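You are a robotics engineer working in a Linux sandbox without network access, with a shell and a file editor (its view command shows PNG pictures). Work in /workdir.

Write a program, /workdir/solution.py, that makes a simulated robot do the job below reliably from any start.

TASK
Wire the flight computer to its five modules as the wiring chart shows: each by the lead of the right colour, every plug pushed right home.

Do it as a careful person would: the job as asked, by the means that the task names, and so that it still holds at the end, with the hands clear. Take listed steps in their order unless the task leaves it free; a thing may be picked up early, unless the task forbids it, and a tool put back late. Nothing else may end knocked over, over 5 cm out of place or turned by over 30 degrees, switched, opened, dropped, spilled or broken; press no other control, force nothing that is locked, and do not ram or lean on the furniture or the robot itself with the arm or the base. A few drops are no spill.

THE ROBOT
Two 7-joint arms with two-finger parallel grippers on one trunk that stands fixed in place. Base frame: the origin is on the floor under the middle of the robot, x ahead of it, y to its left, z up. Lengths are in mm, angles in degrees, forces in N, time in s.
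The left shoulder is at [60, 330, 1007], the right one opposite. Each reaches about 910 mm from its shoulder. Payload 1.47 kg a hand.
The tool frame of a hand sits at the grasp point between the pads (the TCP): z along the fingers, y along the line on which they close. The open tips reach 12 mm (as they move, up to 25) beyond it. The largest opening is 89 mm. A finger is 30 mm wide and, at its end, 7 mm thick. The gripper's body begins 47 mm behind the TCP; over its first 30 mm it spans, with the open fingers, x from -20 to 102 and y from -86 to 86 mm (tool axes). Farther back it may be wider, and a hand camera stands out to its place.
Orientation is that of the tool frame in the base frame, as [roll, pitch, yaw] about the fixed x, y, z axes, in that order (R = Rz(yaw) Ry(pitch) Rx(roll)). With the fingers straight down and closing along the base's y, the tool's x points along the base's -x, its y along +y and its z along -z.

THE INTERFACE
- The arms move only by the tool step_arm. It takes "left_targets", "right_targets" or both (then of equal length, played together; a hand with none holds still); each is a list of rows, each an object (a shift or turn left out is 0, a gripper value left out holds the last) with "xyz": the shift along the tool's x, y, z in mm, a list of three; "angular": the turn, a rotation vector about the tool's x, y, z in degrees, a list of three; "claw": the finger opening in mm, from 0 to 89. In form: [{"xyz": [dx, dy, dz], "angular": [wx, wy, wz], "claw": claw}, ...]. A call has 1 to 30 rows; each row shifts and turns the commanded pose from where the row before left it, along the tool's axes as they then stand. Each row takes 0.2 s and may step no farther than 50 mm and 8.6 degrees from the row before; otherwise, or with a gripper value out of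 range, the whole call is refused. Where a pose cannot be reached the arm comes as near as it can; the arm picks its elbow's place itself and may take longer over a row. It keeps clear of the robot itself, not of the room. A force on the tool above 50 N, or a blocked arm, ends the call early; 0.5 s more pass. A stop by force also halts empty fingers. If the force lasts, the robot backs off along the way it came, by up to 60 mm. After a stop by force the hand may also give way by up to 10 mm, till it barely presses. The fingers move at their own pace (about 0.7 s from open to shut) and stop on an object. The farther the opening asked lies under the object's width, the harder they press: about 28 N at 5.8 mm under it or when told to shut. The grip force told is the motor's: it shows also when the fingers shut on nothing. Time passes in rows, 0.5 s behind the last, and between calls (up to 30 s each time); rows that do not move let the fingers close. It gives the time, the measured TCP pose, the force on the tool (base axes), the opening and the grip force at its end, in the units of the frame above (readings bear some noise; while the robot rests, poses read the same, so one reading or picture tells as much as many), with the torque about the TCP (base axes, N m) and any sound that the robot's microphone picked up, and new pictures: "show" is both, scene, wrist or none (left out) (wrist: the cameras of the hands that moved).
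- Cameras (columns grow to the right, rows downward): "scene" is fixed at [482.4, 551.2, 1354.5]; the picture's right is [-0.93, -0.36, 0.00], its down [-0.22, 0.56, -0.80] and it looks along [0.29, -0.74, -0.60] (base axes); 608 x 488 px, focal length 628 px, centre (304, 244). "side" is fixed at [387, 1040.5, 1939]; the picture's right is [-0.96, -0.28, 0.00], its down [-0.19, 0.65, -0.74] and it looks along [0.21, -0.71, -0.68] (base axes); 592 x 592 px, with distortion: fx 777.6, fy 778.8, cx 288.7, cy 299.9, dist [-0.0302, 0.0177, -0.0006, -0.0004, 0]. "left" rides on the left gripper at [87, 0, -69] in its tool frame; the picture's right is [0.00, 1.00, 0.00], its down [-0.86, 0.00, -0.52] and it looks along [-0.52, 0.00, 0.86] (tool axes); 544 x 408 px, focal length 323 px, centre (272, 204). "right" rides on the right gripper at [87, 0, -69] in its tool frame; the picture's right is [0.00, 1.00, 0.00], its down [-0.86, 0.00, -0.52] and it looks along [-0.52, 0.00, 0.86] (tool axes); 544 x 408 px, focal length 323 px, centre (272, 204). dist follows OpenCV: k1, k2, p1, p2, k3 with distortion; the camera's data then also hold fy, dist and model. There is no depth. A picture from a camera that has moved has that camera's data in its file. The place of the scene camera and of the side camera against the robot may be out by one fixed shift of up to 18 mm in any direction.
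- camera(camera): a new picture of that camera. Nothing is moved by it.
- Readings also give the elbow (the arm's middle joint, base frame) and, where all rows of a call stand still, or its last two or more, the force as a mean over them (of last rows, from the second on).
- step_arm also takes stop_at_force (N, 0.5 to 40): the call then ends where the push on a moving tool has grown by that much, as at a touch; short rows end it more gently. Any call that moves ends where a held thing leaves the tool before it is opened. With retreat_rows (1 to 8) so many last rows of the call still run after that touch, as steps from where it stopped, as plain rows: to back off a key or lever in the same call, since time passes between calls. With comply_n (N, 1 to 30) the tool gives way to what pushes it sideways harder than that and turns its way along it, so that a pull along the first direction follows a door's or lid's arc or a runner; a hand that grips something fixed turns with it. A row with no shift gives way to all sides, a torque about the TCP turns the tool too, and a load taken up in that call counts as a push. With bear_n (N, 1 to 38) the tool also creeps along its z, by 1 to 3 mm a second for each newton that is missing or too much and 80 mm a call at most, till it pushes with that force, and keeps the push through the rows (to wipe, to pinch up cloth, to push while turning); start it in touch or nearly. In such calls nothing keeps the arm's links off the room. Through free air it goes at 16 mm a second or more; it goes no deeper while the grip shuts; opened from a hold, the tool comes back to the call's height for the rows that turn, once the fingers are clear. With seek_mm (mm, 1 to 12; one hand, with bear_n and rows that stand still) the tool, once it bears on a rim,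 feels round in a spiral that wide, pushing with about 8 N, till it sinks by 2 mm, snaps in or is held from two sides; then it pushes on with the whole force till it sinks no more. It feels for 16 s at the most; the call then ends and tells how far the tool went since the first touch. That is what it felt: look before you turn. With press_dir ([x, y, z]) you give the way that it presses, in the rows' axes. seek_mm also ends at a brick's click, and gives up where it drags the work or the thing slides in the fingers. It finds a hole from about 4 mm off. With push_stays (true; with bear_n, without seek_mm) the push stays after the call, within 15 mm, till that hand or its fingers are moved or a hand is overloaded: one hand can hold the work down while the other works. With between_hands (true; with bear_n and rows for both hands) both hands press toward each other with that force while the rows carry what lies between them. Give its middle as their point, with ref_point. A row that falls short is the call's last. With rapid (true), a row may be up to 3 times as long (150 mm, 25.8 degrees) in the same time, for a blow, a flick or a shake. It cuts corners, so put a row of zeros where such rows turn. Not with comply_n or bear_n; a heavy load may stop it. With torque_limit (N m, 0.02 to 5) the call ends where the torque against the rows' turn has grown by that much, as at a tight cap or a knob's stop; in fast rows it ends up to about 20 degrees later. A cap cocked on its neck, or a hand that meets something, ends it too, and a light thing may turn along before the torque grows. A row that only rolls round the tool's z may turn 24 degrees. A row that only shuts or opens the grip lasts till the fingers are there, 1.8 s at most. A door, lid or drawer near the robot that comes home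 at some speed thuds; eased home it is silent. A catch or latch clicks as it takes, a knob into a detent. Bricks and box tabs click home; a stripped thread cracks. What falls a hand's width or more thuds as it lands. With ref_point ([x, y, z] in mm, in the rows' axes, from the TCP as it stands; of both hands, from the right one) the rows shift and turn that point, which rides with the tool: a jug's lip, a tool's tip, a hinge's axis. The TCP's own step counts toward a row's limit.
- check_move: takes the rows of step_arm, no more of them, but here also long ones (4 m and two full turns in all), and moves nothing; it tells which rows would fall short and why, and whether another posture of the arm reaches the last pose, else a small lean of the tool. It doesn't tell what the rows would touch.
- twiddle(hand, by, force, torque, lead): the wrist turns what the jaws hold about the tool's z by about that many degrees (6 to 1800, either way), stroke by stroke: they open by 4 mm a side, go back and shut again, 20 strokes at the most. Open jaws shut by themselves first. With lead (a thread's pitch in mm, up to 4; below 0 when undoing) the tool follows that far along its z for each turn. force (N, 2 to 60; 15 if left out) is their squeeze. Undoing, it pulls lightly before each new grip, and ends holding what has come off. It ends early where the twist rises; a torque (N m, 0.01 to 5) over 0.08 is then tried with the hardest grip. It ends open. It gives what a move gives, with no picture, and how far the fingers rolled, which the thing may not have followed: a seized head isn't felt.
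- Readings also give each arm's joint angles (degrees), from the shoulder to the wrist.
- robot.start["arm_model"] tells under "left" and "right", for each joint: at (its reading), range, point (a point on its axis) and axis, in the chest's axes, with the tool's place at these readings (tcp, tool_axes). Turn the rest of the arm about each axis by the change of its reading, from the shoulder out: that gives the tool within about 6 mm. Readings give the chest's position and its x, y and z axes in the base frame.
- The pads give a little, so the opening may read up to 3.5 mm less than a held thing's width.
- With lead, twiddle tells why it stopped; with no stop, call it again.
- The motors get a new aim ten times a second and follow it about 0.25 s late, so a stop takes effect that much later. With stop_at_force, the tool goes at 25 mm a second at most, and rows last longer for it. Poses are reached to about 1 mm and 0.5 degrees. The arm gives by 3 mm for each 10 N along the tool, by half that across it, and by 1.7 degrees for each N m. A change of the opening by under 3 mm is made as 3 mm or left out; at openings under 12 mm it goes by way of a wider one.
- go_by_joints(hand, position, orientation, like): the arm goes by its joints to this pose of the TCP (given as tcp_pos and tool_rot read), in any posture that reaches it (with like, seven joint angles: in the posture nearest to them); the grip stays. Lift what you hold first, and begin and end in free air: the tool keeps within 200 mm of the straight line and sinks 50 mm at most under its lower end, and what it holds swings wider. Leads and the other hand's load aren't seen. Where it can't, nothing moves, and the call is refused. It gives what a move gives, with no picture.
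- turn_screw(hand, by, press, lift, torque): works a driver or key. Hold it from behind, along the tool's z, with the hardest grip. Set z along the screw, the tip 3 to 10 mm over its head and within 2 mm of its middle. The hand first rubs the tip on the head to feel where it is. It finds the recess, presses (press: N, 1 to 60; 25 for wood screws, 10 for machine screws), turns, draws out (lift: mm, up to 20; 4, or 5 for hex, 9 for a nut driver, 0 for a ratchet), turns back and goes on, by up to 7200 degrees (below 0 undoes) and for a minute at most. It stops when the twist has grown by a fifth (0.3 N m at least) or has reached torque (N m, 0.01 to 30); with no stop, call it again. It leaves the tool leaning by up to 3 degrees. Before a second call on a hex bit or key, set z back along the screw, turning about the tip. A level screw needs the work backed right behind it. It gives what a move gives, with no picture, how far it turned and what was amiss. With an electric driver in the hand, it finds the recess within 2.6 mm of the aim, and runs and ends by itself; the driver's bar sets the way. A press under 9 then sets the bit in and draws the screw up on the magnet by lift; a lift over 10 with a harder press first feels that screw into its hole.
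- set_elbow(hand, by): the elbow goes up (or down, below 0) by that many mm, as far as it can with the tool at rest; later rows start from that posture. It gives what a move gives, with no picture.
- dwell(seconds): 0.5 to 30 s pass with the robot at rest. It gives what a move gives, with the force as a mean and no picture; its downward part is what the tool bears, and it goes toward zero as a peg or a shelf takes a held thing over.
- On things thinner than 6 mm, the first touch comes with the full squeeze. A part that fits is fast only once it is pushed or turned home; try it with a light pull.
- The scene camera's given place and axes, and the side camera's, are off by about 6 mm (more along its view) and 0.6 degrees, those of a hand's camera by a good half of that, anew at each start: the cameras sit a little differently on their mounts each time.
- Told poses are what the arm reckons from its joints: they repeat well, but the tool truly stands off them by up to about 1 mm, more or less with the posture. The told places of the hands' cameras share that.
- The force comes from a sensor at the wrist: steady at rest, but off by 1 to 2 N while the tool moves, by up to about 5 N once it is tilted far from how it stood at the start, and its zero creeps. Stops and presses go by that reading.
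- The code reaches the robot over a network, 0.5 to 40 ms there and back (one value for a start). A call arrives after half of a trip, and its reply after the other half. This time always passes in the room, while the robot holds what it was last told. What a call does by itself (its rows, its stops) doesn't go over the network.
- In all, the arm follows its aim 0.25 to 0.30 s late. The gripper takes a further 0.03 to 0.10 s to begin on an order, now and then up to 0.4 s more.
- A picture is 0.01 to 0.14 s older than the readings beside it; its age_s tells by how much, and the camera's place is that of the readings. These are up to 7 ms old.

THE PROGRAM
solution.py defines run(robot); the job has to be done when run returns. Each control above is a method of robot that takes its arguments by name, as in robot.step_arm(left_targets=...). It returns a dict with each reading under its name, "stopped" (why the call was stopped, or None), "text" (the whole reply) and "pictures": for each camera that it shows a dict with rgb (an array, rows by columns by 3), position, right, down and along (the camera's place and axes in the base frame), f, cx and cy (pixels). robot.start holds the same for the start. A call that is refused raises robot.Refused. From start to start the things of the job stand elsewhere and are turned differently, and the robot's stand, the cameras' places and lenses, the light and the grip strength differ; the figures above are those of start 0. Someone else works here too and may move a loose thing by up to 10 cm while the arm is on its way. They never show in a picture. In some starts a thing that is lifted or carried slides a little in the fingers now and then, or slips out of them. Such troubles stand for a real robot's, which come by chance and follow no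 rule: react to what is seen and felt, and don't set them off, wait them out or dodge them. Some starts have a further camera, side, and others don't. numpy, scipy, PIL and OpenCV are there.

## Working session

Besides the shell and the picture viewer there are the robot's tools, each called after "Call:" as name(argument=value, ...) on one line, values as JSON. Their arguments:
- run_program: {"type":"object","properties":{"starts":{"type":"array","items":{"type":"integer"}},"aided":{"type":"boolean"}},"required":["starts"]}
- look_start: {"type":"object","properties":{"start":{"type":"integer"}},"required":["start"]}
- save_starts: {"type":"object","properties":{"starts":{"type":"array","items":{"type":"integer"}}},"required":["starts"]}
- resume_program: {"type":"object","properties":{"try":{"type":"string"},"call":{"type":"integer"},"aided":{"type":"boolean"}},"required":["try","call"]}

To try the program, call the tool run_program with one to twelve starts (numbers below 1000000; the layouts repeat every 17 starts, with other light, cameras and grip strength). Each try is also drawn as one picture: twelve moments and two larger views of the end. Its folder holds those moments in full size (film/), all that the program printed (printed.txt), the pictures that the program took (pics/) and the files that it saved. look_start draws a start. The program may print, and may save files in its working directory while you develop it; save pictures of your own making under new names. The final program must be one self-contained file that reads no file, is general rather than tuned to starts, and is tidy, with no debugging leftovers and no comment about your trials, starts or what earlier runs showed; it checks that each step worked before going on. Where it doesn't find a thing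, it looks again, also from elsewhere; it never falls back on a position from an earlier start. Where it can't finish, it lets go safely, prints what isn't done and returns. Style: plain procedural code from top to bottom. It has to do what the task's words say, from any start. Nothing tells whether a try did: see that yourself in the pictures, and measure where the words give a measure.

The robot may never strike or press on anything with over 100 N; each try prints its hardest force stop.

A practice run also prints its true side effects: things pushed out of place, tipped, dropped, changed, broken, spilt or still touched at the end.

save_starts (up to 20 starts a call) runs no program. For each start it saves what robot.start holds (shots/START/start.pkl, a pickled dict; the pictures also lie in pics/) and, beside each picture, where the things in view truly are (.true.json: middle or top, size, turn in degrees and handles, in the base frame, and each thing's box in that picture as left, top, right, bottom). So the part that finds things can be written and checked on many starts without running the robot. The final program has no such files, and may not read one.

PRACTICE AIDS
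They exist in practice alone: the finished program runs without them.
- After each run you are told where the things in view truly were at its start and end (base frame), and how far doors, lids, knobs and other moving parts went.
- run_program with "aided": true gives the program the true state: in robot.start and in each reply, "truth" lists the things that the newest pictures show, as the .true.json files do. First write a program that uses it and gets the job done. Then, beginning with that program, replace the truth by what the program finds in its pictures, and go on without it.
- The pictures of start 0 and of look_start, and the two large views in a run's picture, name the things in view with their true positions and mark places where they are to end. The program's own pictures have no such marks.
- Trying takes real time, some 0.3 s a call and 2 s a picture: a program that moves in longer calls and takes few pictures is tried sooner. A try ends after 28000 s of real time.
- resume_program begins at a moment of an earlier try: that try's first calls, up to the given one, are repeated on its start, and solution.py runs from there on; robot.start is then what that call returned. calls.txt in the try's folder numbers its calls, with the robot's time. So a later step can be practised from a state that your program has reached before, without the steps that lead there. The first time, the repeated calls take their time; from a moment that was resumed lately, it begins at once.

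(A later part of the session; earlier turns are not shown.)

```bash
cd /workdir && wc -l src/*.py && cat build.sh
```

```text
   72 src/a_base.py
  221 src/b_arm.py
   87 src/c_see.py
  167 src/d_row.py
  151 src/e_plug.py
  316 src/f_hands.py
  120 src/g_job.py
   31 src/x_dev.py
   32 src/x_e1.py
   25 src/x_e2.py
   26 src/x_survey.py
 1248 total
#!/bin/bash
cd /workdir
if [ $# -eq 0 ]; then cat src/[a-w]_*.py | grep -v '#DBG' > solution.py
else cat src/[a-w]_*.py $(for f in "$@"; do echo src/x_$f.py; done) > solution.py; fi
python -m pyflakes solution.py 2>/dev/null | head; true
```

```bash
cd /workdir && cat src/a_base.py src/b_arm.py
```

```text
"""Wire the flight computer to its five modules as the chart on the wall shows.

Lengths are in mm, angles in degrees. A pose is a point and a 3 x 3 matrix whose
columns are the axes. A plug's pose is the middle of its body, with z towards the cord.
"""
import itertools

import cv2
import numpy as np
from scipy import ndimage
from scipy.spatial.transform import Rotation

X, Y, Z = np.eye(3)
HANDS = ("left", "right")
OTHER = {"left": "right", "right": "left"}
SIDE = {"left": 1, "right": -1}
UPRIGHT = np.diag([1.0, -1.0, -1.0])    # fingers down, camera on the far side
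CAMERA = np.array([86.8, 0.0, -69.2])   # the hand camera in the tool frame
CAMERA_TILT = 31.1
FINGER_END = 24.5                       # how far the shut fingers reach beyond the TCP
BENCH_HEIGHT = 740.0                    # where the search for the bench top begins
MODULE_HEIGHT = 29.0
BENCH_DEPTH = 335.0                     # from the row of sockets to the wall
HANG_AHEAD, HANG_DROP = 63.0, 315.0     # where a lead's free plug hangs from the one that is held
PARKED = np.array([0.0, 0, 0, 110, 0, 70, 0])       # an arm's joints, roughly, while it waits

# The kinds of plug: the body's measures (thin, wide, long) and the length of the metal tip.
KINDS = {"round": {"body": (12, 12, 27), "tip": 14}, "square": {"body": (13, 15.5, 27), "tip": 13},
         "flat": {"body": (10, 17, 27), "tip": 9}}
MOUTHS = {(4.4, 4.4): "round", (6.4, 6.4): "round", (13, 9): "square", (13, 5.6): "flat"}

NOW = {}        # the newest readings
ARMS = {}       # the arms' geometry
BENCH = {}      # what has been measured of the bench


# ---------------------------------------------------------------- geometry

def unit(v):
    v = np.asarray(v, float)
    return v / np.linalg.norm(v, axis=-1, keepdims=True)


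def turn(axis, degrees):
    return Rotation.from_rotvec(unit(axis) * np.radians(degrees)).as_matrix()


def angle_between(R0, R1):
    return np.degrees(Rotation.from_matrix(R0.T @ R1).magnitude())


def frame(x, z):
    """Axes with this z, and with x as near to the given one as can be."""
    z = unit(z)
    y = unit(np.cross(z, x))
    return np.column_stack([np.cross(y, z), y, z])


def search(score, start, spread, rounds, count):
    """The parameters with the best score, by drawing ever closer round the best draws."""
    random = np.random.default_rng(0)
    middle, mix = np.array(start, float), np.diag(np.asarray(spread, float))
    best, best_score = middle, -np.inf
    for _ in range(rounds):
        draws = middle + random.standard_normal((count, len(middle))) @ mix.T
        draws[0], draws[1] = middle, best
        scores = score(draws)
        order = np.argsort(-scores)[:max(count // 8, 12)]
        best, best_score, middle = draws[order[0]], scores[order[0]], draws[order].mean(0)
        mix = np.linalg.cholesky(0.8 * np.cov(draws[order].T) + 0.25 * mix @ mix.T)
    return best, best_score


# ---------------------------------------------------------------- the arms

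# Balls that cover a hand from its knuckles to its flange: x, y, z in the tool frame, radius.
HAND_BALLS = np.array([
    [0, -30, -35, 18], [0, 30, -35, 18], [0, -45, -75, 28], [0, 45, -75, 28],
    [0, -35, -110, 32], [0, 35, -110, 32], [0, 0, -160, 42], [-42, -15, -108, 24],
    [-42, 15, -108, 24], [103, 0, -84, 24], [65, 0, -125, 14]], float)
SEEDS = np.array([[0, 25, 0, 100, q5, q6, q7] for q5, q6 in ((0, 60), (0, -60), (-100, 70), (100, 70))
                  for q7 in (-120, 0, 120)], float)


def load_arms(start):
    chest = np.array(start["chest position"], float)
    for hand in HANDS:
        model = start["arm_model"][hand]
        u, _, vt = np.linalg.svd(np.array(model["tool_axes"], float).T)
        ARMS[hand] = {"at": np.array(model["at"], float), "range": np.array(model["range"], float),
                      "axis": unit(model["axis"]), "point": np.array(model["point"], float) + chest,
                      "tcp": np.array(model["tcp"], float) + chest, "axes": u @ vt}


def forward(hand, q):
    """Tool poses, joint points and joint axes for rows of joint angles."""
    arm, q = ARMS[hand], np.atleast_2d(q)
    R, shift = np.tile(np.eye(3), (len(q), 1, 1)), np.zeros((len(q), 3))
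    points, axes = np.empty((2, len(q), 7, 3))
    for j, (point, axis) in enumerate(zip(arm["point"], arm["axis"])):
        points[:, j], axes[:, j] = R @ point + shift, R @ axis
        K, a = np.cross(np.eye(3), axis), np.radians(q[:, j] - arm["at"][j])[:, None, None]
        R = R @ (np.eye(3) + np.sin(a) * K + (1 - np.cos(a)) * (K @ K))
        shift = points[:, j] - R @ point
    return R @ arm["tcp"] + shift, R @ arm["axes"], points, axes


def inverse(hand, p, R, q, steps=36, stiffness=1.0):
    """Joint angles near the rows of q that reach the pose, and which of them do."""
    low, high = ARMS[hand]["range"].T
    q = rest = np.array(np.atleast_2d(q), float)
    for step in range(steps):
        tcp, axes, points, joint_axes = forward(hand, q)
        twist = Rotation.from_matrix(R @ axes.transpose(0, 2, 1)).as_rotvec()
        error = np.hstack([(p - tcp) / 250, twist * stiffness])
        Jt = np.concatenate([np.cross(joint_axes, tcp[:, None] - points) / 250, joint_axes * stiffness], 2)
        J, settling = Jt.transpose(0, 2, 1), step >= steps - 8
        Ji = Jt @ np.linalg.inv(J @ Jt + (1e-4 if settling else 1e-2) * np.eye(6))
        change = (Ji @ error[..., None])[..., 0]
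        if not settling:
            pull = np.radians(0.2 * (rest - q) + np.maximum(low + 35 - q, 0) - np.maximum(q - high + 35, 0))
            change += pull - (Ji @ J @ pull[..., None])[..., 0]
        change /= np.maximum(1, 2 * np.abs(change).max(1))[:, None]
        q = np.clip(q + np.degrees(change), low + 2, high - 2)
    return q, np.linalg.norm(error, axis=1) < 0.004


def balls(hand, q):
    """Middles and radii of balls that cover the hand, the wrist and the forearm."""
    tcp, R, points, _ = forward(hand, q)
    on_hand = tcp[:, None] + HAND_BALLS[:, :3] @ R.transpose(0, 2, 1)
    elbow, wrist, flange = points[:, 3], points[:, 5], tcp - 225 * R[:, :, 2]
    on_arm = np.stack([flange, wrist, (elbow + 2 * wrist) / 3, (2 * elbow + wrist) / 3, elbow], 1)
    return np.concatenate([on_hand, on_arm], 1), np.r_[HAND_BALLS[:, 3], 50, 58, 55, 60, 65]


def room_gap(hand, q):
    """The least distance from the arm to the bench, the modules and the room round them."""
    middles, radii = balls(hand, q)
    if "top" not in BENCH:
        return np.full(len(middles), 100.0)
    x, y, z = middles.transpose(2, 0, 1)
    beside_row = np.maximum(np.abs(x - BENCH["row_x"] + 15) - 45, 0)
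    beside_bench = np.maximum(BENCH["row_y"][1] + 70 - y, 0)
    gaps = [z - BENCH["table"], np.hypot(beside_row, np.maximum(z - BENCH["top"], 0)), BENCH["wall"] - x,
            y - BENCH["row_y"][0] + 250, np.hypot(beside_bench, np.maximum(z - BENCH["table"] - 70, 0))]
    return (np.min(gaps, 0) - radii).min(1)


def arm_gap(hand, q, other_q):
    """The least distance between this arm at each row of q and the other arm."""
    (mine, radii), (others, _) = balls(hand, q), balls(OTHER[hand], other_q)
    return (np.linalg.norm(mine[:, :, None] - others[:, None], axis=3) - radii[:, None] - radii).min((1, 2))


def postures(hand, poses, since=None):
    """For each pose the easiest joint angles and what they cost; the cost is infinite out of reach."""
    since = joints(hand) if since is None else since
    seeds = np.vstack([SEEDS, since])
    p, R = (np.repeat(np.array(part, float), len(seeds), 0) for part in zip(*poses))
    q, reached = inverse(hand, p, R, np.tile(seeds, (len(poses), 1)))
    low, high = ARMS[hand]["range"].T
    gap = room_gap(hand, q)
    cost = (np.maximum(35 - np.minimum(q - low, high - q), 0).sum(1) + 0.15 * np.abs(q[:, 2])
            + np.maximum(30 - np.abs(q[:, 5]), 0) + np.maximum(55 - q[:, 3], 0) + np.maximum(15 - gap, 0)
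            + np.maximum(np.abs(q[:, [2, 4]]) - (45, 110), 0).sum(1) + 0.08 * np.abs(q - since).sum(1))
    cost = np.where(reached & (gap > 2) & (q[:, 3] > 42), cost, np.inf).reshape(len(poses), -1)
    best = np.arange(len(poses)), cost.argmin(1)
    return q.reshape(len(poses), -1, 7)[best], cost[best]


# ---------------------------------------------------------------- moving

class Trouble(Exception):
    """A step did not work out."""


def call(robot, control, **arguments):
    reply = getattr(robot, control)(**arguments)
    NOW.update({key: value for key, value in reply.items() if key != "pictures"})
    return reply


def pose(hand):
    return (np.array(NOW[hand + "_tcp_pos"], float),
            Rotation.from_euler("xyz", NOW[hand + "_tool_rot"], degrees=True).as_matrix())


def joints(hand):
    return np.array(NOW[hand + "_joint angles"], float)


def opening(hand):
    return NOW[hand + "_opening"]


def force(hand):
    return np.array(NOW[hand + "_contact_force"], float)


def step(robot, hand, rows, **options):
    return call(robot, "step_arm", **{hand + "_targets": rows}, **options)


def set_claw(robot, hand, width):
    step(robot, hand, [{"claw": float(width)}])


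def slide_hands(robot, goals, pace=25, **options):
    """Move one tool or both along straight lines to these poses, by at most pace mm a row."""
    moves = {hand: (pose(hand)[1], p - pose(hand)[0], Rotation.from_matrix(pose(hand)[1].T @ R).as_rotvec(True))
             for hand, (p, R) in goals.items()}
    count = max(max(np.linalg.norm(shift) / pace, np.linalg.norm(twist) / 6) for _, shift, twist in moves.values())
    count = int(np.clip(np.ceil(count), 1, 30))
    for hand, (R, shift, twist) in moves.items():
        axes = R @ Rotation.from_rotvec(np.outer(np.arange(count) / count, twist), degrees=True).as_matrix()
        options[hand + "_targets"] = [{"xyz": row.tolist(), "angular": (twist / count).tolist()}
                                      for row in shift / count @ axes]
    if call(robot, "step_arm", **options)["stopped"]:
        raise Trouble(f"a move was stopped: {NOW['stopped']}")


def slide(robot, hand, p, R=None, pace=25, **options):
    slide_hands(robot, {hand: (p, pose(hand)[1] if R is None else R)}, pace, **options)


def is_at(hand, tool, distance, angle):
    return np.linalg.norm(pose(hand)[0] - tool[0]) < distance and angle_between(pose(hand)[1], tool[1]) < angle


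def settle(robot, hand, tool):
    """Correct the tool's pose in free air until it is met closely."""
    for _ in range(3):
        if is_at(hand, tool, 0.7, 0.6):
            return
        slide(robot, hand, *tool)
    if not is_at(hand, tool, 2.5, 2.5):
        raise Trouble(f"the {hand} hand fell short of its aim")


def route(hand, goal, stray):
    """Joint angles to pass through so that the TCP keeps near a straight line or an arch over it."""
    start = joints(hand)
    p0, p1 = forward(hand, [start, goal])[0]
    floor = min(10, *room_gap(hand, [start, goal])) - 1
    best, best_cost = None, np.inf
    for rise, legs in itertools.product((0, 50, 110), (1, 2, 3, 5)):
        share = np.linspace(0, 1, legs + 1)[:, None]
        line = p0 + share * (p1 - p0) + np.sin(np.pi * share) * rise * Z
        way = start + share * (goal - start)
        if legs > 1:
            way[1:-1] = inverse(hand, line[1:-1], forward(hand, way[1:-1])[1], way[1:-1], 8, 0.3)[0]
        path, wanted = (np.concatenate(np.linspace(v[:-1], v[1:], 8, axis=1)) for v in (way, line))
        strayed = np.linalg.norm(forward(hand, path)[0] - wanted, axis=1).max()
        cost = (legs + rise / 40 + max(strayed - stray, 0) / 4 + max(floor - room_gap(hand, path).min(), 0) * 5
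                + max(10 - arm_gap(hand, path, joints(OTHER[hand])).min(), 0) / 10)
        if cost < best_cost:
            best, best_cost = way[1:], cost
        if best_cost < 2:
            break
    return best


def travel(robot, hand, p, R, like=None, stray=40):
    """Go by the joints to a pose in free air, in the posture nearest to like or else the easiest."""
    if like is None:
        q, cost = postures(hand, [(p, R)])
        reached = np.isfinite(cost)
    else:
        q, reached = inverse(hand, p, R, like, 14)
    if not reached[0]:
        raise Trouble(f"the {hand} hand cannot reach {np.round(p)}")
    way = route(hand, q[0], stray)
    points, axes = forward(hand, way)[:2]
    points[-1], axes[-1] = p, R
    for point, tool, angles in zip(points, axes, way):
        try:
            call(robot, "go_by_joints", hand=hand, position=point.tolist(), like=angles.tolist(),
                 orientation=Rotation.from_matrix(tool).as_euler("xyz", degrees=True).tolist())
        except robot.Refused as refusal:
            print(f'   !! refused {hand} {pose(hand)[0]} {joints(hand).round()} -> {point} {angles.round()} other {pose(OTHER[hand])[0]} gap {arm_gap(hand, np.linspace(joints(hand), angles, 8), joints(OTHER[hand])).round()} {refusal}')  #DBG
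            slide(robot, hand, point, tool)
        if NOW["stopped"]:
            raise Trouble(f"a move was stopped: {NOW['stopped']}")
    if not is_at(hand, (p, R), 10, 10):
        raise Trouble(f"the {hand} hand did not get to {np.round(p)}")


def viewpoint(eye, pitch, yaw=0.0):
    """The tool pose that puts the camera at eye, looking pitch degrees ahead of straight down."""
    R = turn(Z, yaw) @ turn(Y, -pitch - CAMERA_TILT) @ UPRIGHT
    return np.asarray(eye, float) - R @ CAMERA, R
```

```bash
cd /workdir && cat src/f_hands.py src/g_job.py; cat t19.py
```

```text
# ---------------------------------------------------------------- gripping

# A grip is three numbers: how far the fingers' middle lies behind the middle of the plug's body,
# how far the hand leans towards the cord, and how far the TCP stays short of the plug's axis.
# A plug is plugged in with the "rear" grip, across its thin side. It is held out to be taken
# that way with the "front" grip, across its wide side. Any other grip only serves to "carry" it.
GRIPS = {"front": (-19.5, 8.0, 14.0), "rear": (15.5, 26.0, 14.0)}
PICKS = [("front", -19.5, 0), ("front", -18.5, -12), ("front", -19.5, 12),
         ("carry", 0, 0), ("carry", -12, 0), ("carry", 12, 0), ("carry", 3, -15), ("carry", -3, 15),
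         ("carry", 6, -30), ("carry", -6, 30)]
HELD = {}       # for each hand that holds a plug: what its grip is good for, and the grip


def grip_pose(plug, grip):
    """The tool pose for a grip that comes in along the x axis of the plug's pose."""
    (middle, axes), (behind, lean, depth) = plug, grip
    R = frame(axes[:, 2], axes @ turn(Y, lean) @ X)
    return middle + behind * axes[:, 2] - depth * R[:, 2], R


def gripped_plug(tool, grip):
    behind, lean, depth = grip
    axes = tool[1] @ turn(Y, lean) @ frame(Z, X)
    return tool[0] + depth * tool[1][:, 2] - behind * axes[:, 2], axes


def backed_off(tool, distance):
    return tool[0] - distance * tool[1][:, 2], tool[1]


def finger_points(tool, sides, backs):
    """Points across both fingers, so far from the middle line and so far back from their ends."""
    local = [[(x, side * y, FINGER_END - back) for x in range(-15, 16, 3) for y in sides for side in (-1, 1)]
             for back in backs]
    return tool[0] + np.array(local) @ tool[1].T


def headroom(tool, gap):
    """How far the hand, opened to this gap, stays above the bench and what is fixed on it."""
    rim = HAND_BALLS[:, None, :3] + HAND_BALLS[:, None, 3:] * np.vstack([np.eye(3), -np.eye(3)])
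    points = np.vstack([*finger_points(tool, (4, gap / 2 + 7), (0, 15)), *(tool[0] + rim @ tool[1].T)])
    return (points[:, 2] - ground(points)).min()


def rise(robot, hand):
    """Lift the hand straight up until it is above the cords."""
    if pose(hand)[0][2] < BENCH["top"] + 160:
        slide(robot, hand, np.array([*pose(hand)[0][:2], BENCH["top"] + 170]))


def park(robot, hand):
    place = np.array([420, SIDE[hand] * 380, BENCH_HEIGHT + 310])
    if np.linalg.norm(pose(hand)[0] - place) > 20:
        travel(robot, hand, place, UPRIGHT, like=PARKED, stray=80)


def advance(robot, hand, tool):
    """Move the last stretch, ready to stop at a touch."""
    slide(robot, hand, *tool, stop_at_force=12)
    settle(robot, hand, tool)


def open_for(robot, hand, lead):
    set_claw(robot, hand, lead["body"][1] + 14)


def let_go(robot, hand, lead):
    HELD.pop(hand, None)
    open_for(robot, hand, lead)
    slide(robot, hand, *backed_off(pose(hand), 70))


def shut_on(robot, hand, use, grip):
    set_claw(robot, hand, 0)
    if opening(hand) < 7:
        raise Trouble(f"the {hand} hand missed the plug")
    HELD[hand] = {"use": use, "grip": grip}


def check_holds(lead):
    """Tell from the fingers' opening whether each hand still holds its plug, and holds it squarely."""
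    for hand, hold in list(HELD.items()):
        if opening(hand) < 2:
            print(f"The {lead['colour']} lead has slipped out of the {hand} hand.")
            del HELD[hand]
        elif hold["use"] != "carry" and not -1.2 < opening(hand) - lead["body"][hold["use"] == "front"] < 1.0:
            print(f'   !! askew {hand} {hold["use"]} {opening(hand)}')  #DBG
            hold["use"] = "carry"


def holds(hand):
    return HELD[hand]["use"] if hand in HELD else None


def held_out(hand, place, yaw, slope):
    """The pose of a plug that this hand holds at a place, its cord rising towards the other hand's side."""
    return np.asarray(place, float), turn(Z, -SIDE[hand] * yaw) @ turn(Y, -slope) @ frame(-Z, X)


def best_for_both(hand, options):
    """Of options (cost, this hand's pose, the other hand's pose), the best one's poses and postures."""
    costs, mine, others = zip(*options)
    (q, effort), (other_q, other_effort) = postures(hand, mine), postures(OTHER[hand], others)
    costs = costs + effort + other_effort + 3 * np.maximum(-arm_gap(hand, q, other_q), 0)
    best = costs.argmin()
    if not np.isfinite(costs[best]):
        raise Trouble("there is no place that both hands reach")
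    print(f'   both #{best} cost {costs[best]:.0f} {hand} {mine[best][0]} {q[best].round()} other {others[best][0]} {other_q[best].round()}')  #DBG
    return mine[best], q[best], others[best], other_q[best]


# ---------------------------------------------------------------- picking a lead up

def choose_pick(plugs, views, lead):
    """The best way to take one of these plugs: hand, use, grip, the plug's pose for that grip, posture."""
    gap, options = lead["body"][1] + 14, []
    for (middle, axes), (use, behind, lean), swing in itertools.product(plugs, PICKS, (0, -8, 8, *range(30, 331, 30))):
        plug = middle, frame(-Z + 0.05 * X, axes[:, 2]) @ turn(Z, swing)
        tool = grip_pose(plug, (behind, lean, 14))
        if tool[1][2, 2] > -0.25:
            continue
        depth = next((d for d in np.arange(14, 23.6, 0.5) if headroom(backed_off(tool, d - 14), gap) > 1.2), None)
        if depth is None:
            continue
        tool = backed_off(tool, depth - 14)
        roll = np.degrees(np.arccos(min(abs(axes[:, 0] @ plug[1][:, 0]), 1)))
        askew = min(roll, 90 - roll) if lead["kind"] == "round" or use == "carry" else roll
        blocked = clutter(views, finger_points(tool, np.arange(lead["body"][1] / 2 + 3, gap / 2 + 8, 2),
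                                               range(3, 70, 6))).mean(1).max()
        again = sum(np.linalg.norm(tool[0] - place) < 10 for place in lead["tried"])
        cost = (300 * blocked + 6 * max(depth - 20.5, 0) + 0.5 * askew + 15 * (1 + tool[1][2, 2])
                + 0.2 * abs(lean) + 60 * again)
        for hand in HANDS if use == "carry" else [lead["helper"]]:
            options.append((cost + (45 + abs(behind)) * (use == "carry"), hand, use, (behind, lean, depth), plug, tool))
    best, best_cost = None, np.inf
    for hand in HANDS:
        mine = sorted((option for option in options if option[1] == hand), key=lambda option: option[0])[:80]
        qs, efforts = postures(hand, [option[5] for option in mine], PARKED) if mine else ([], [])
        for (cost, *choice, tool), q, effort in zip(mine, qs, efforts):
            if cost + 0.3 * effort < best_cost and inverse(hand, *backed_off(tool, 60), q, 14)[1][0]:
                best, best_cost = (*choice, q), cost + 0.3 * effort
    if best is None:
        raise Trouble("the plug cannot be reached")
    print(f'   choice {best[0]} {best[1]} {np.array(best[2])} cost {best_cost:.0f} way {best[3][1][:, 0].round(2).tolist()} q {best[4].round()}')  #DBG
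    return best


def look_again(robot, hand, lead, views, plug):
    """One more picture from just before the plug; its pose, if it is still where it was."""
    views = views + [snapshot(robot, hand)] * 2
    scores = [colour_score(view, lead["colour"]) for view in views]
    middle, axes, _ = refine_plug(views, scores, lead, *plug, (1, 3, 15), 0.9)
    print(f'   relook {middle - plug[0]} tail {axes[:, 2].round(2).tolist()} share {shown_share(views[-1:], scores[-1:], lead, middle, axes):.2f}', truth_error(lead, middle, axes))  #DBG
    if shown_share(views[-1:], scores[-1:], lead, middle, axes) < 0.3:
        raise Trouble("the plug is no longer where it was")
    return middle, frame(plug[1][:, 0], axes[:, 2])


def pick_up(robot, lead, plugs, views):
    """Take one plug of the lead off the bench."""
    hand, use, grip, plug, q = choose_pick(plugs, views, lead)
    lead["tried"].append(grip_pose(plug, grip)[0])
    park(robot, OTHER[hand])
    open_for(robot, hand, lead)
    travel(robot, hand, *backed_off(grip_pose(plug, grip), 60), like=q)
    tool = grip_pose(look_again(robot, hand, lead, views, plug), grip)
    short = next(d for d in np.arange(-1.5, 200, 0.25) if headroom(backed_off(tool, d), opening(hand)) > 1.2)
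    if short > 4:
        raise Trouble("there is no room for the fingers")
    advance(robot, hand, backed_off(tool, short))
    shut_on(robot, hand, use, (*grip[:2], grip[2] + short))
    print(f'   shut {opening(hand)} F {force(hand)}')  #DBG
    slide(robot, hand, pose(hand)[0] + (-15, 0, 110))


# ---------------------------------------------------------------- from hand to hand

def hang_lead(robot, hand, lead, grip):
    """Lift the lead until its free plug hangs where the other hand can take it with this grip."""
    options, wish = [], lead["sockets"][0]["at"][1] + SIDE[lead["helper"]] * 170
    for y, yaw, height in itertools.product(np.mean(BENCH["row_y"]) + np.arange(-90, 160, 40), (35, 50, 65), (140, 175)):
        hanging = np.array([BENCH["row_x"] + 80, y, BENCH["top"] + height])
        axes = held_out(hand, hanging, yaw, 55)[1]
        above = hanging - HANG_AHEAD * unit(axes[:, 2] * (1, 1, 0)) + HANG_DROP * Z
        options.append((abs(y - wish) / 8 + abs(yaw - 50) / 4 - height / 4, grip_pose((above, axes), HELD[hand]["grip"]),
                        grip_pose((hanging, frame(-SIDE[hand] * axes[:, 1], Z)), grip)))
    tool, q, take, take_q = best_for_both(hand, options)
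    if not is_at(hand, tool, 5, 5):
        aside = np.array([*(0.7 * pose(hand)[0] + 0.3 * tool[0])[:2], tool[0][2] - 60])
        halfway, reached = inverse(hand, aside, tool[1], q, 20)
        if reached[0] and np.linalg.norm((aside - tool[0])[:2]) > 60:
            travel(robot, hand, aside, tool[1], like=halfway[0])
        travel(robot, hand, *tool, like=q)
    return gripped_plug(take, grip), take_q


def take_hanging(robot, hand, lead):
    """Have the other hand lift the lead, and take the plug that hangs from it."""
    use = "front" if hand == lead["helper"] else "rear"
    (near, axes), q = hang_lead(robot, OTHER[hand], lead, GRIPS[use])
    open_for(robot, hand, lead)
    R, views = grip_pose((near, axes), GRIPS["rear"])[1], []
    for side in (1, -1):
        travel(robot, hand, near + axes @ (-125, side * SIDE[hand] * 75, 160) - R @ CAMERA, R, like=q)
        if not views:
            call(robot, "dwell", seconds=3)
        views.append(snapshot(robot, hand))
    middle, seen = hanging_plug(views, lead, near, axes @ turn(Z, 90 * (use == "rear")))
    print(f'   hangs {middle} off {middle - near} tail {seen[:, 2].round(2).tolist()} roll {np.degrees(np.arccos(abs(seen[:, int(use == "rear")] @ axes[:, 0]))):.0f}', truth_error(lead, middle, seen))  #DBG
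    ways = [sign * seen[:, k] for k in ((0, 1) if lead["kind"] == "round" else [int(use == "rear")]) for sign in (1, -1)]
    way = max(ways, key=lambda way: way @ axes[:, 0])
    plug = middle, frame(axes[:, 0] if way @ axes[:, 0] > 0.94 else way, seen[:, 2])
    travel(robot, hand, *backed_off(grip_pose(plug, GRIPS[use]), 60), like=q)
    middle, seen = look_again(robot, hand, lead, views, (middle, seen))
    advance(robot, hand, grip_pose((middle, frame(plug[1][:, 0], seen[:, 2])), GRIPS[use]))
    shut_on(robot, hand, use, GRIPS[use])
    print(f'   shut {opening(hand)} F {force(hand)}')  #DBG


def release_one(robot, hand, lead):
    """With a plug in each hand, bring the two side by side high over the bench and let this hand's plug hang."""
    middle = np.array([BENCH["row_x"] + 60, np.mean(BENCH["row_y"]) + 40, BENCH["top"] + 380])
    goals = {side: grip_pose(held_out(side, middle + SIDE[side] * 110 * Y, 35, 55), HELD[side]["grip"]) for side in HANDS}
    apart = {side: (pose(side)[0] * (1, 0, 1) + (0, goals[side][0][1], 0), pose(side)[1]) for side in HANDS}
    for side in HANDS:
        apart[side][0][2] = np.clip(apart[side][0][2], BENCH["top"] + 170, middle[2])
    slide_hands(robot, apart)
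    slide_hands(robot, goals)
    let_go(robot, hand, lead)
    park(robot, hand)


def plan_pass(lead, giver):
    """Where a plug is passed while the lead's other plug is in its module: both hands' poses and postures."""
    helper, module, options = lead["helper"], lead["sockets"][0]["at"], []
    grips = {hand: GRIPS["front" if hand == helper else "rear"] for hand in HANDS} | {giver: HELD[giver]["grip"]}
    for x, y, yaw, slope in itertools.product((30, 60), (150, 190, 230), (50, 70, 90), (40, 55)):
        middle, axes = held_out(helper, module + (x, SIDE[helper] * y, 165), yaw, slope)
        tools = {helper: grip_pose((middle, axes), grips[helper]),
                 OTHER[helper]: grip_pose((middle, axes @ turn(Z, SIDE[helper] * 90)), grips[OTHER[helper]])}
        options.append((-x / 6 - y / 6 - yaw / 2, tools[giver], tools[OTHER[giver]]))
    return best_for_both(giver, options)


def pass_plug(robot, giver, lead):
    """Let the other hand take the held plug by its free end, from a quarter turn further round."""
    taker, use = OTHER[giver], "rear" if giver == lead["helper"] else "front"
    give, give_q, take, take_q = plan_pass(lead, giver)
    if not is_at(giver, give, 5, 3):
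        rise(robot, giver)
        travel(robot, giver, *give, like=give_q, stray=30)
    off = pose(giver)[1] @ give[1].T
    take = pose(giver)[0] + off @ (take[0] - give[0]), off @ take[1]
    open_for(robot, taker, lead)
    travel(robot, taker, *backed_off(take, 70), like=take_q)
    snapshot(robot, taker)  #DBG
    advance(robot, taker, take)
    shut_on(robot, taker, use, GRIPS[use])
    print(f'   taken {opening(taker)} {opening(giver)} F {force(taker)}')  #DBG
    let_go(robot, giver, lead)
    park(robot, giver)


# ---------------------------------------------------------------- plugging

def seated_grip(socket, hand):
    """The tool pose that holds a plug which is home in this socket."""
    return grip_pose((socket.get(hand, socket["at"]) + 13.5 * Z, BENCH["axes"]), GRIPS["rear"])


def plug_in(robot, lead, socket):
    """Bring the held plug over the socket, feel it in and push it home."""
    hand, helper = OTHER[lead["helper"]], lead["helper"]
    seat, R = seated_grip(socket, hand)
    start, ahead = seat + (lead["tip"] + 4) * Z, BENCH["axes"][:, 0]
    spanned = any(min(ys) < socket["at"][1] < max(ys) for ys in BENCH["spans"])
    side = -40 * ahead if spanned else 30 * ahead
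    goals = {hand: (start + side + 110 * Z, R)}
    if helper in HELD:
        goals[helper] = plan_pass(lead, helper)[0]
    slide_hands(robot, goals)
    slide(robot, hand, start + side + 20 * Z, R)
    slide(robot, hand, start + 12 * Z, R)
    check_holds(lead)
    if holds(hand) != "rear":
        raise Trouble("the plug has shifted in the fingers")
    advance(robot, hand, (start, R))
    snapshot(robot, hand)  #DBG
    t0 = NOW['time']  #DBG
    reply = step(robot, hand, [{}] * 3, bear_n=25, seek_mm=4, press_dir=(R.T @ -Z).tolist())
    print(f"   insert {hand} snap {'snap' in reply['text']} {NOW['time'] - t0:.1f}s end {pose(hand)[0] - seat} turned {angle_between(pose(hand)[1], R):.1f} open {opening(hand)} F {force(hand)} q {joints(hand).round()}", [l[-22:] for l in reply['text'].split('\n') if 'went' in l])  #DBG
    if "snap" not in reply["text"]:
        HELD[hand]["use"] = "carry"
        slide(robot, hand, pose(hand)[0] + 45 * Z)
        raise Trouble("the plug did not snap in")
    lead["done"].append(socket)
    let_go(robot, hand, lead)
    snapshot(robot, hand)  #DBG
    rise(robot, hand)


def unplug(robot, lead):
    """Take hold of the lead again by the plug that is in a socket, and draw that out."""
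    hand = OTHER[lead["helper"]]
    tool = seated_grip(lead["done"][0], hand)
    q = postures(hand, [tool])[0][0]
    open_for(robot, hand, lead)
    travel(robot, hand, backed_off(tool, 70)[0] + 90 * Z, tool[1], like=q)
    slide(robot, hand, *backed_off(tool, 70))
    advance(robot, hand, tool)
    shut_on(robot, hand, "rear", GRIPS["rear"])
    slide(robot, hand, tool[0] + 25 * Z, pace=4)
    lead["done"].clear()
    rise(robot, hand)

# ---------------------------------------------------------------- the job

def look_from(robot, hand, eye, pitch, yaw=0.0):
    travel(robot, hand, *viewpoint(eye, pitch, yaw))
    return snapshot(robot, hand)


def survey_bench(robot):
    """Find the sockets and read the chart; the leads, each with its colour, kind and two sockets."""
    views = {hand: [] for hand in HANDS}
    for hand in sorted(HANDS, key=lambda hand: abs(pose(hand)[0][1])):
        park(robot, hand)
    for hand in HANDS:
        views[hand].append(look_from(robot, hand, (770, SIDE[hand] * 160 - 100, BENCH_HEIGHT + 320), -CAMERA_TILT))
        calibrate(views[hand])
        learn_bench_tone(views[hand][0])
    wide = [views[hand][0] for hand in HANDS]
    rough = rough_sockets(wide)
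    park(robot, "right")
    for hand, ends in (("left", (0, 5)), ("right", (3, 9))):
        for y in np.linspace(rough[ends[0]][1] - 20, rough[ends[1]][1] + 20, 4):
            views[hand].append(look_from(robot, hand, (rough[4][0] + 87, y, rough[4][2] + 150), -CAMERA_TILT))
        calibrate(views[hand])
        if hand == "left":
            park(robot, hand)
    computer, modules = sort_sockets(measure_sockets(rough, wide, views["left"][1:] + views["right"][1:]))
    note_bench(computer, modules)
    chart = read_chart(look_from(robot, "right", (BENCH["row_x"] + 20, np.mean(BENCH["row_y"]) - 100,
                                                  BENCH["table"] + 410), 42, 10), modules)
    if any(socket["kind"] != modules[module]["kind"] for socket, (_, module) in zip(computer, chart)):
        raise Trouble("the chart joins sockets of different kinds")
    return [dict(KINDS[socket["kind"]], kind=socket["kind"], colour=colour, sockets=[modules[module], socket],
                 helper="left" if modules[module]["at"][1] < socket["at"][1] else "right", done=[], tried=[])
            for socket, (colour, module) in zip(computer, chart)]



def look_over_bench(robot):
    """Pictures of the whole bench from above."""
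    views = []
    for hand in HANDS:
        park(robot, OTHER[hand])
        set_claw(robot, hand, 89)
        eye = BENCH["row_x"] + 90, np.mean(BENCH["row_y"]) + SIDE[hand] * 150, BENCH["table"] + 390
        views.append(look_from(robot, hand, eye, 0))
    return views


def find_plugs(robot, lead):
    """The poses of the lead's loose plugs, and the close pictures that show them."""
    plugs = loose_plugs(look_over_bench(robot), lead, np.arange(*BENCH["x"], 3), np.arange(*BENCH["y"], 3), 2)
    if not plugs:
        raise Trouble("no loose plug is in sight")
    near = np.mean([middle for middle, _ in plugs if np.linalg.norm(middle - plugs[0][0]) < 80], 0)
    hand = "left" if near[1] > -60 else "right"
    park(robot, OTHER[hand])
    views = [look_from(robot, hand, (near[0] - 25, near[1] + offset, BENCH["table"] + 275), 0) for offset in (-90, 90)]
    plugs = loose_plugs(views, lead, near[0] + np.arange(-60, 61, 2.5), near[1] + np.arange(-70, 71, 2.5), len(plugs))
    if not plugs:
        raise Trouble("the plug does not show from close by")
    for m, A in plugs: print(f'   seen {m} tail {A[:, 2].round(2).tolist()} thin {A[:, 0].round(2).tolist()}', truth_error(lead, m, A))  #DBG
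    return plugs, views


def work_on(robot, lead):
    """Take the next step with this lead, going by what is plugged in and what the hands hold."""
    helper, plugger = lead["helper"], OTHER[lead["helper"]]
    if lead["done"] and holds(plugger) == "rear":
        plug_in(robot, lead, lead["sockets"][1])
    elif lead["done"] and holds(plugger):
        pass_plug(robot, plugger, lead)
    elif lead["done"] and holds(helper) == "front":
        pass_plug(robot, helper, lead)
    elif lead["done"]:
        unplug(robot, lead)
    elif not HELD:
        pick_up(robot, lead, *find_plugs(robot, lead))
    elif len(HELD) == 1:
        take_hanging(robot, plugger if helper in HELD else helper, lead)
    elif "carry" in (holds(helper), holds(plugger)):
        release_one(robot, helper if holds(helper) == "carry" else plugger, lead)
    else:
        plug_in(robot, lead, lead["sockets"][0])


def clear_idle_hands(robot, lead):
    for hand in HANDS:
        if hand not in HELD and pose(hand)[0][0] > BENCH["row_x"] - 150:
            let_go(robot, hand, lead)
            rise(robot, hand)
            park(robot, hand)


def wire_lead(robot, lead):
    for _ in range(14):
        print(f"{NOW['time']:.0f}s call {CALLS[0]} pic {_N[0]} {lead['colour']} done {len(lead['done'])} L {holds('left')} R {holds('right')}")  #DBG
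        try:
            work_on(robot, lead)
            check_holds(lead)
        except Trouble as trouble:
            print(f"{lead['colour']} lead: {trouble}")
            check_holds(lead)
            clear_idle_hands(robot, lead)
        if len(lead["done"]) == 2:
            BENCH["spans"].append([socket["at"][1] for socket in lead["done"]])
            return True
    return False


def run(robot):
    NOW.update(robot.start)
    load_arms(robot.start)
    leads = survey_bench(robot)
    for lead in sorted(leads, key=lambda lead: abs(lead["sockets"][0]["at"][1] - lead["sockets"][1]["at"][1])):
        if not wire_lead(robot, lead):
            return
    look_over_bench(robot)
    park(robot, "right")
    report(robot)  #DBG
exec(open('dev.py').read())
st=pickle.load(open('shots/0/start.pkl','rb')); load_arms(st); NOW.update(st)
for h in HANDS: NOW[h+'_joint angles']=PARKED
def travel(robot,hand,p,R,like=None,stray=0): pass
for s in (14,19):
  V=survey(s); comp,mods=bench(V)
  for c,k,m in (('blue',0,'white'),('red',2,'red'),('yellow',1,'blue'),('green',3,'yellow')):
    l=dict(LEAD[c],sockets=[mods[m],comp[k]],helper='left' if mods[m]['at'][1]<comp[k]['at'][1] else 'right'); A=l['helper']; B=OTHER[A]
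    print(c,mods[m]['at'])
    HELD.clear(); HELD[A]=dict(use='front',grip=(-19.5,0,20))
    hang_lead(None,A,l,GRIPS['rear']); g=plan_pass(l,A); print('      ways',g[0][1][:,2].round(2).tolist(),g[2][1][:,2].round(2).tolist())
    HELD.clear(); HELD[B]=dict(use='rear',grip=GRIPS['rear']); hang_lead(None,B,l,GRIPS['front'])
```

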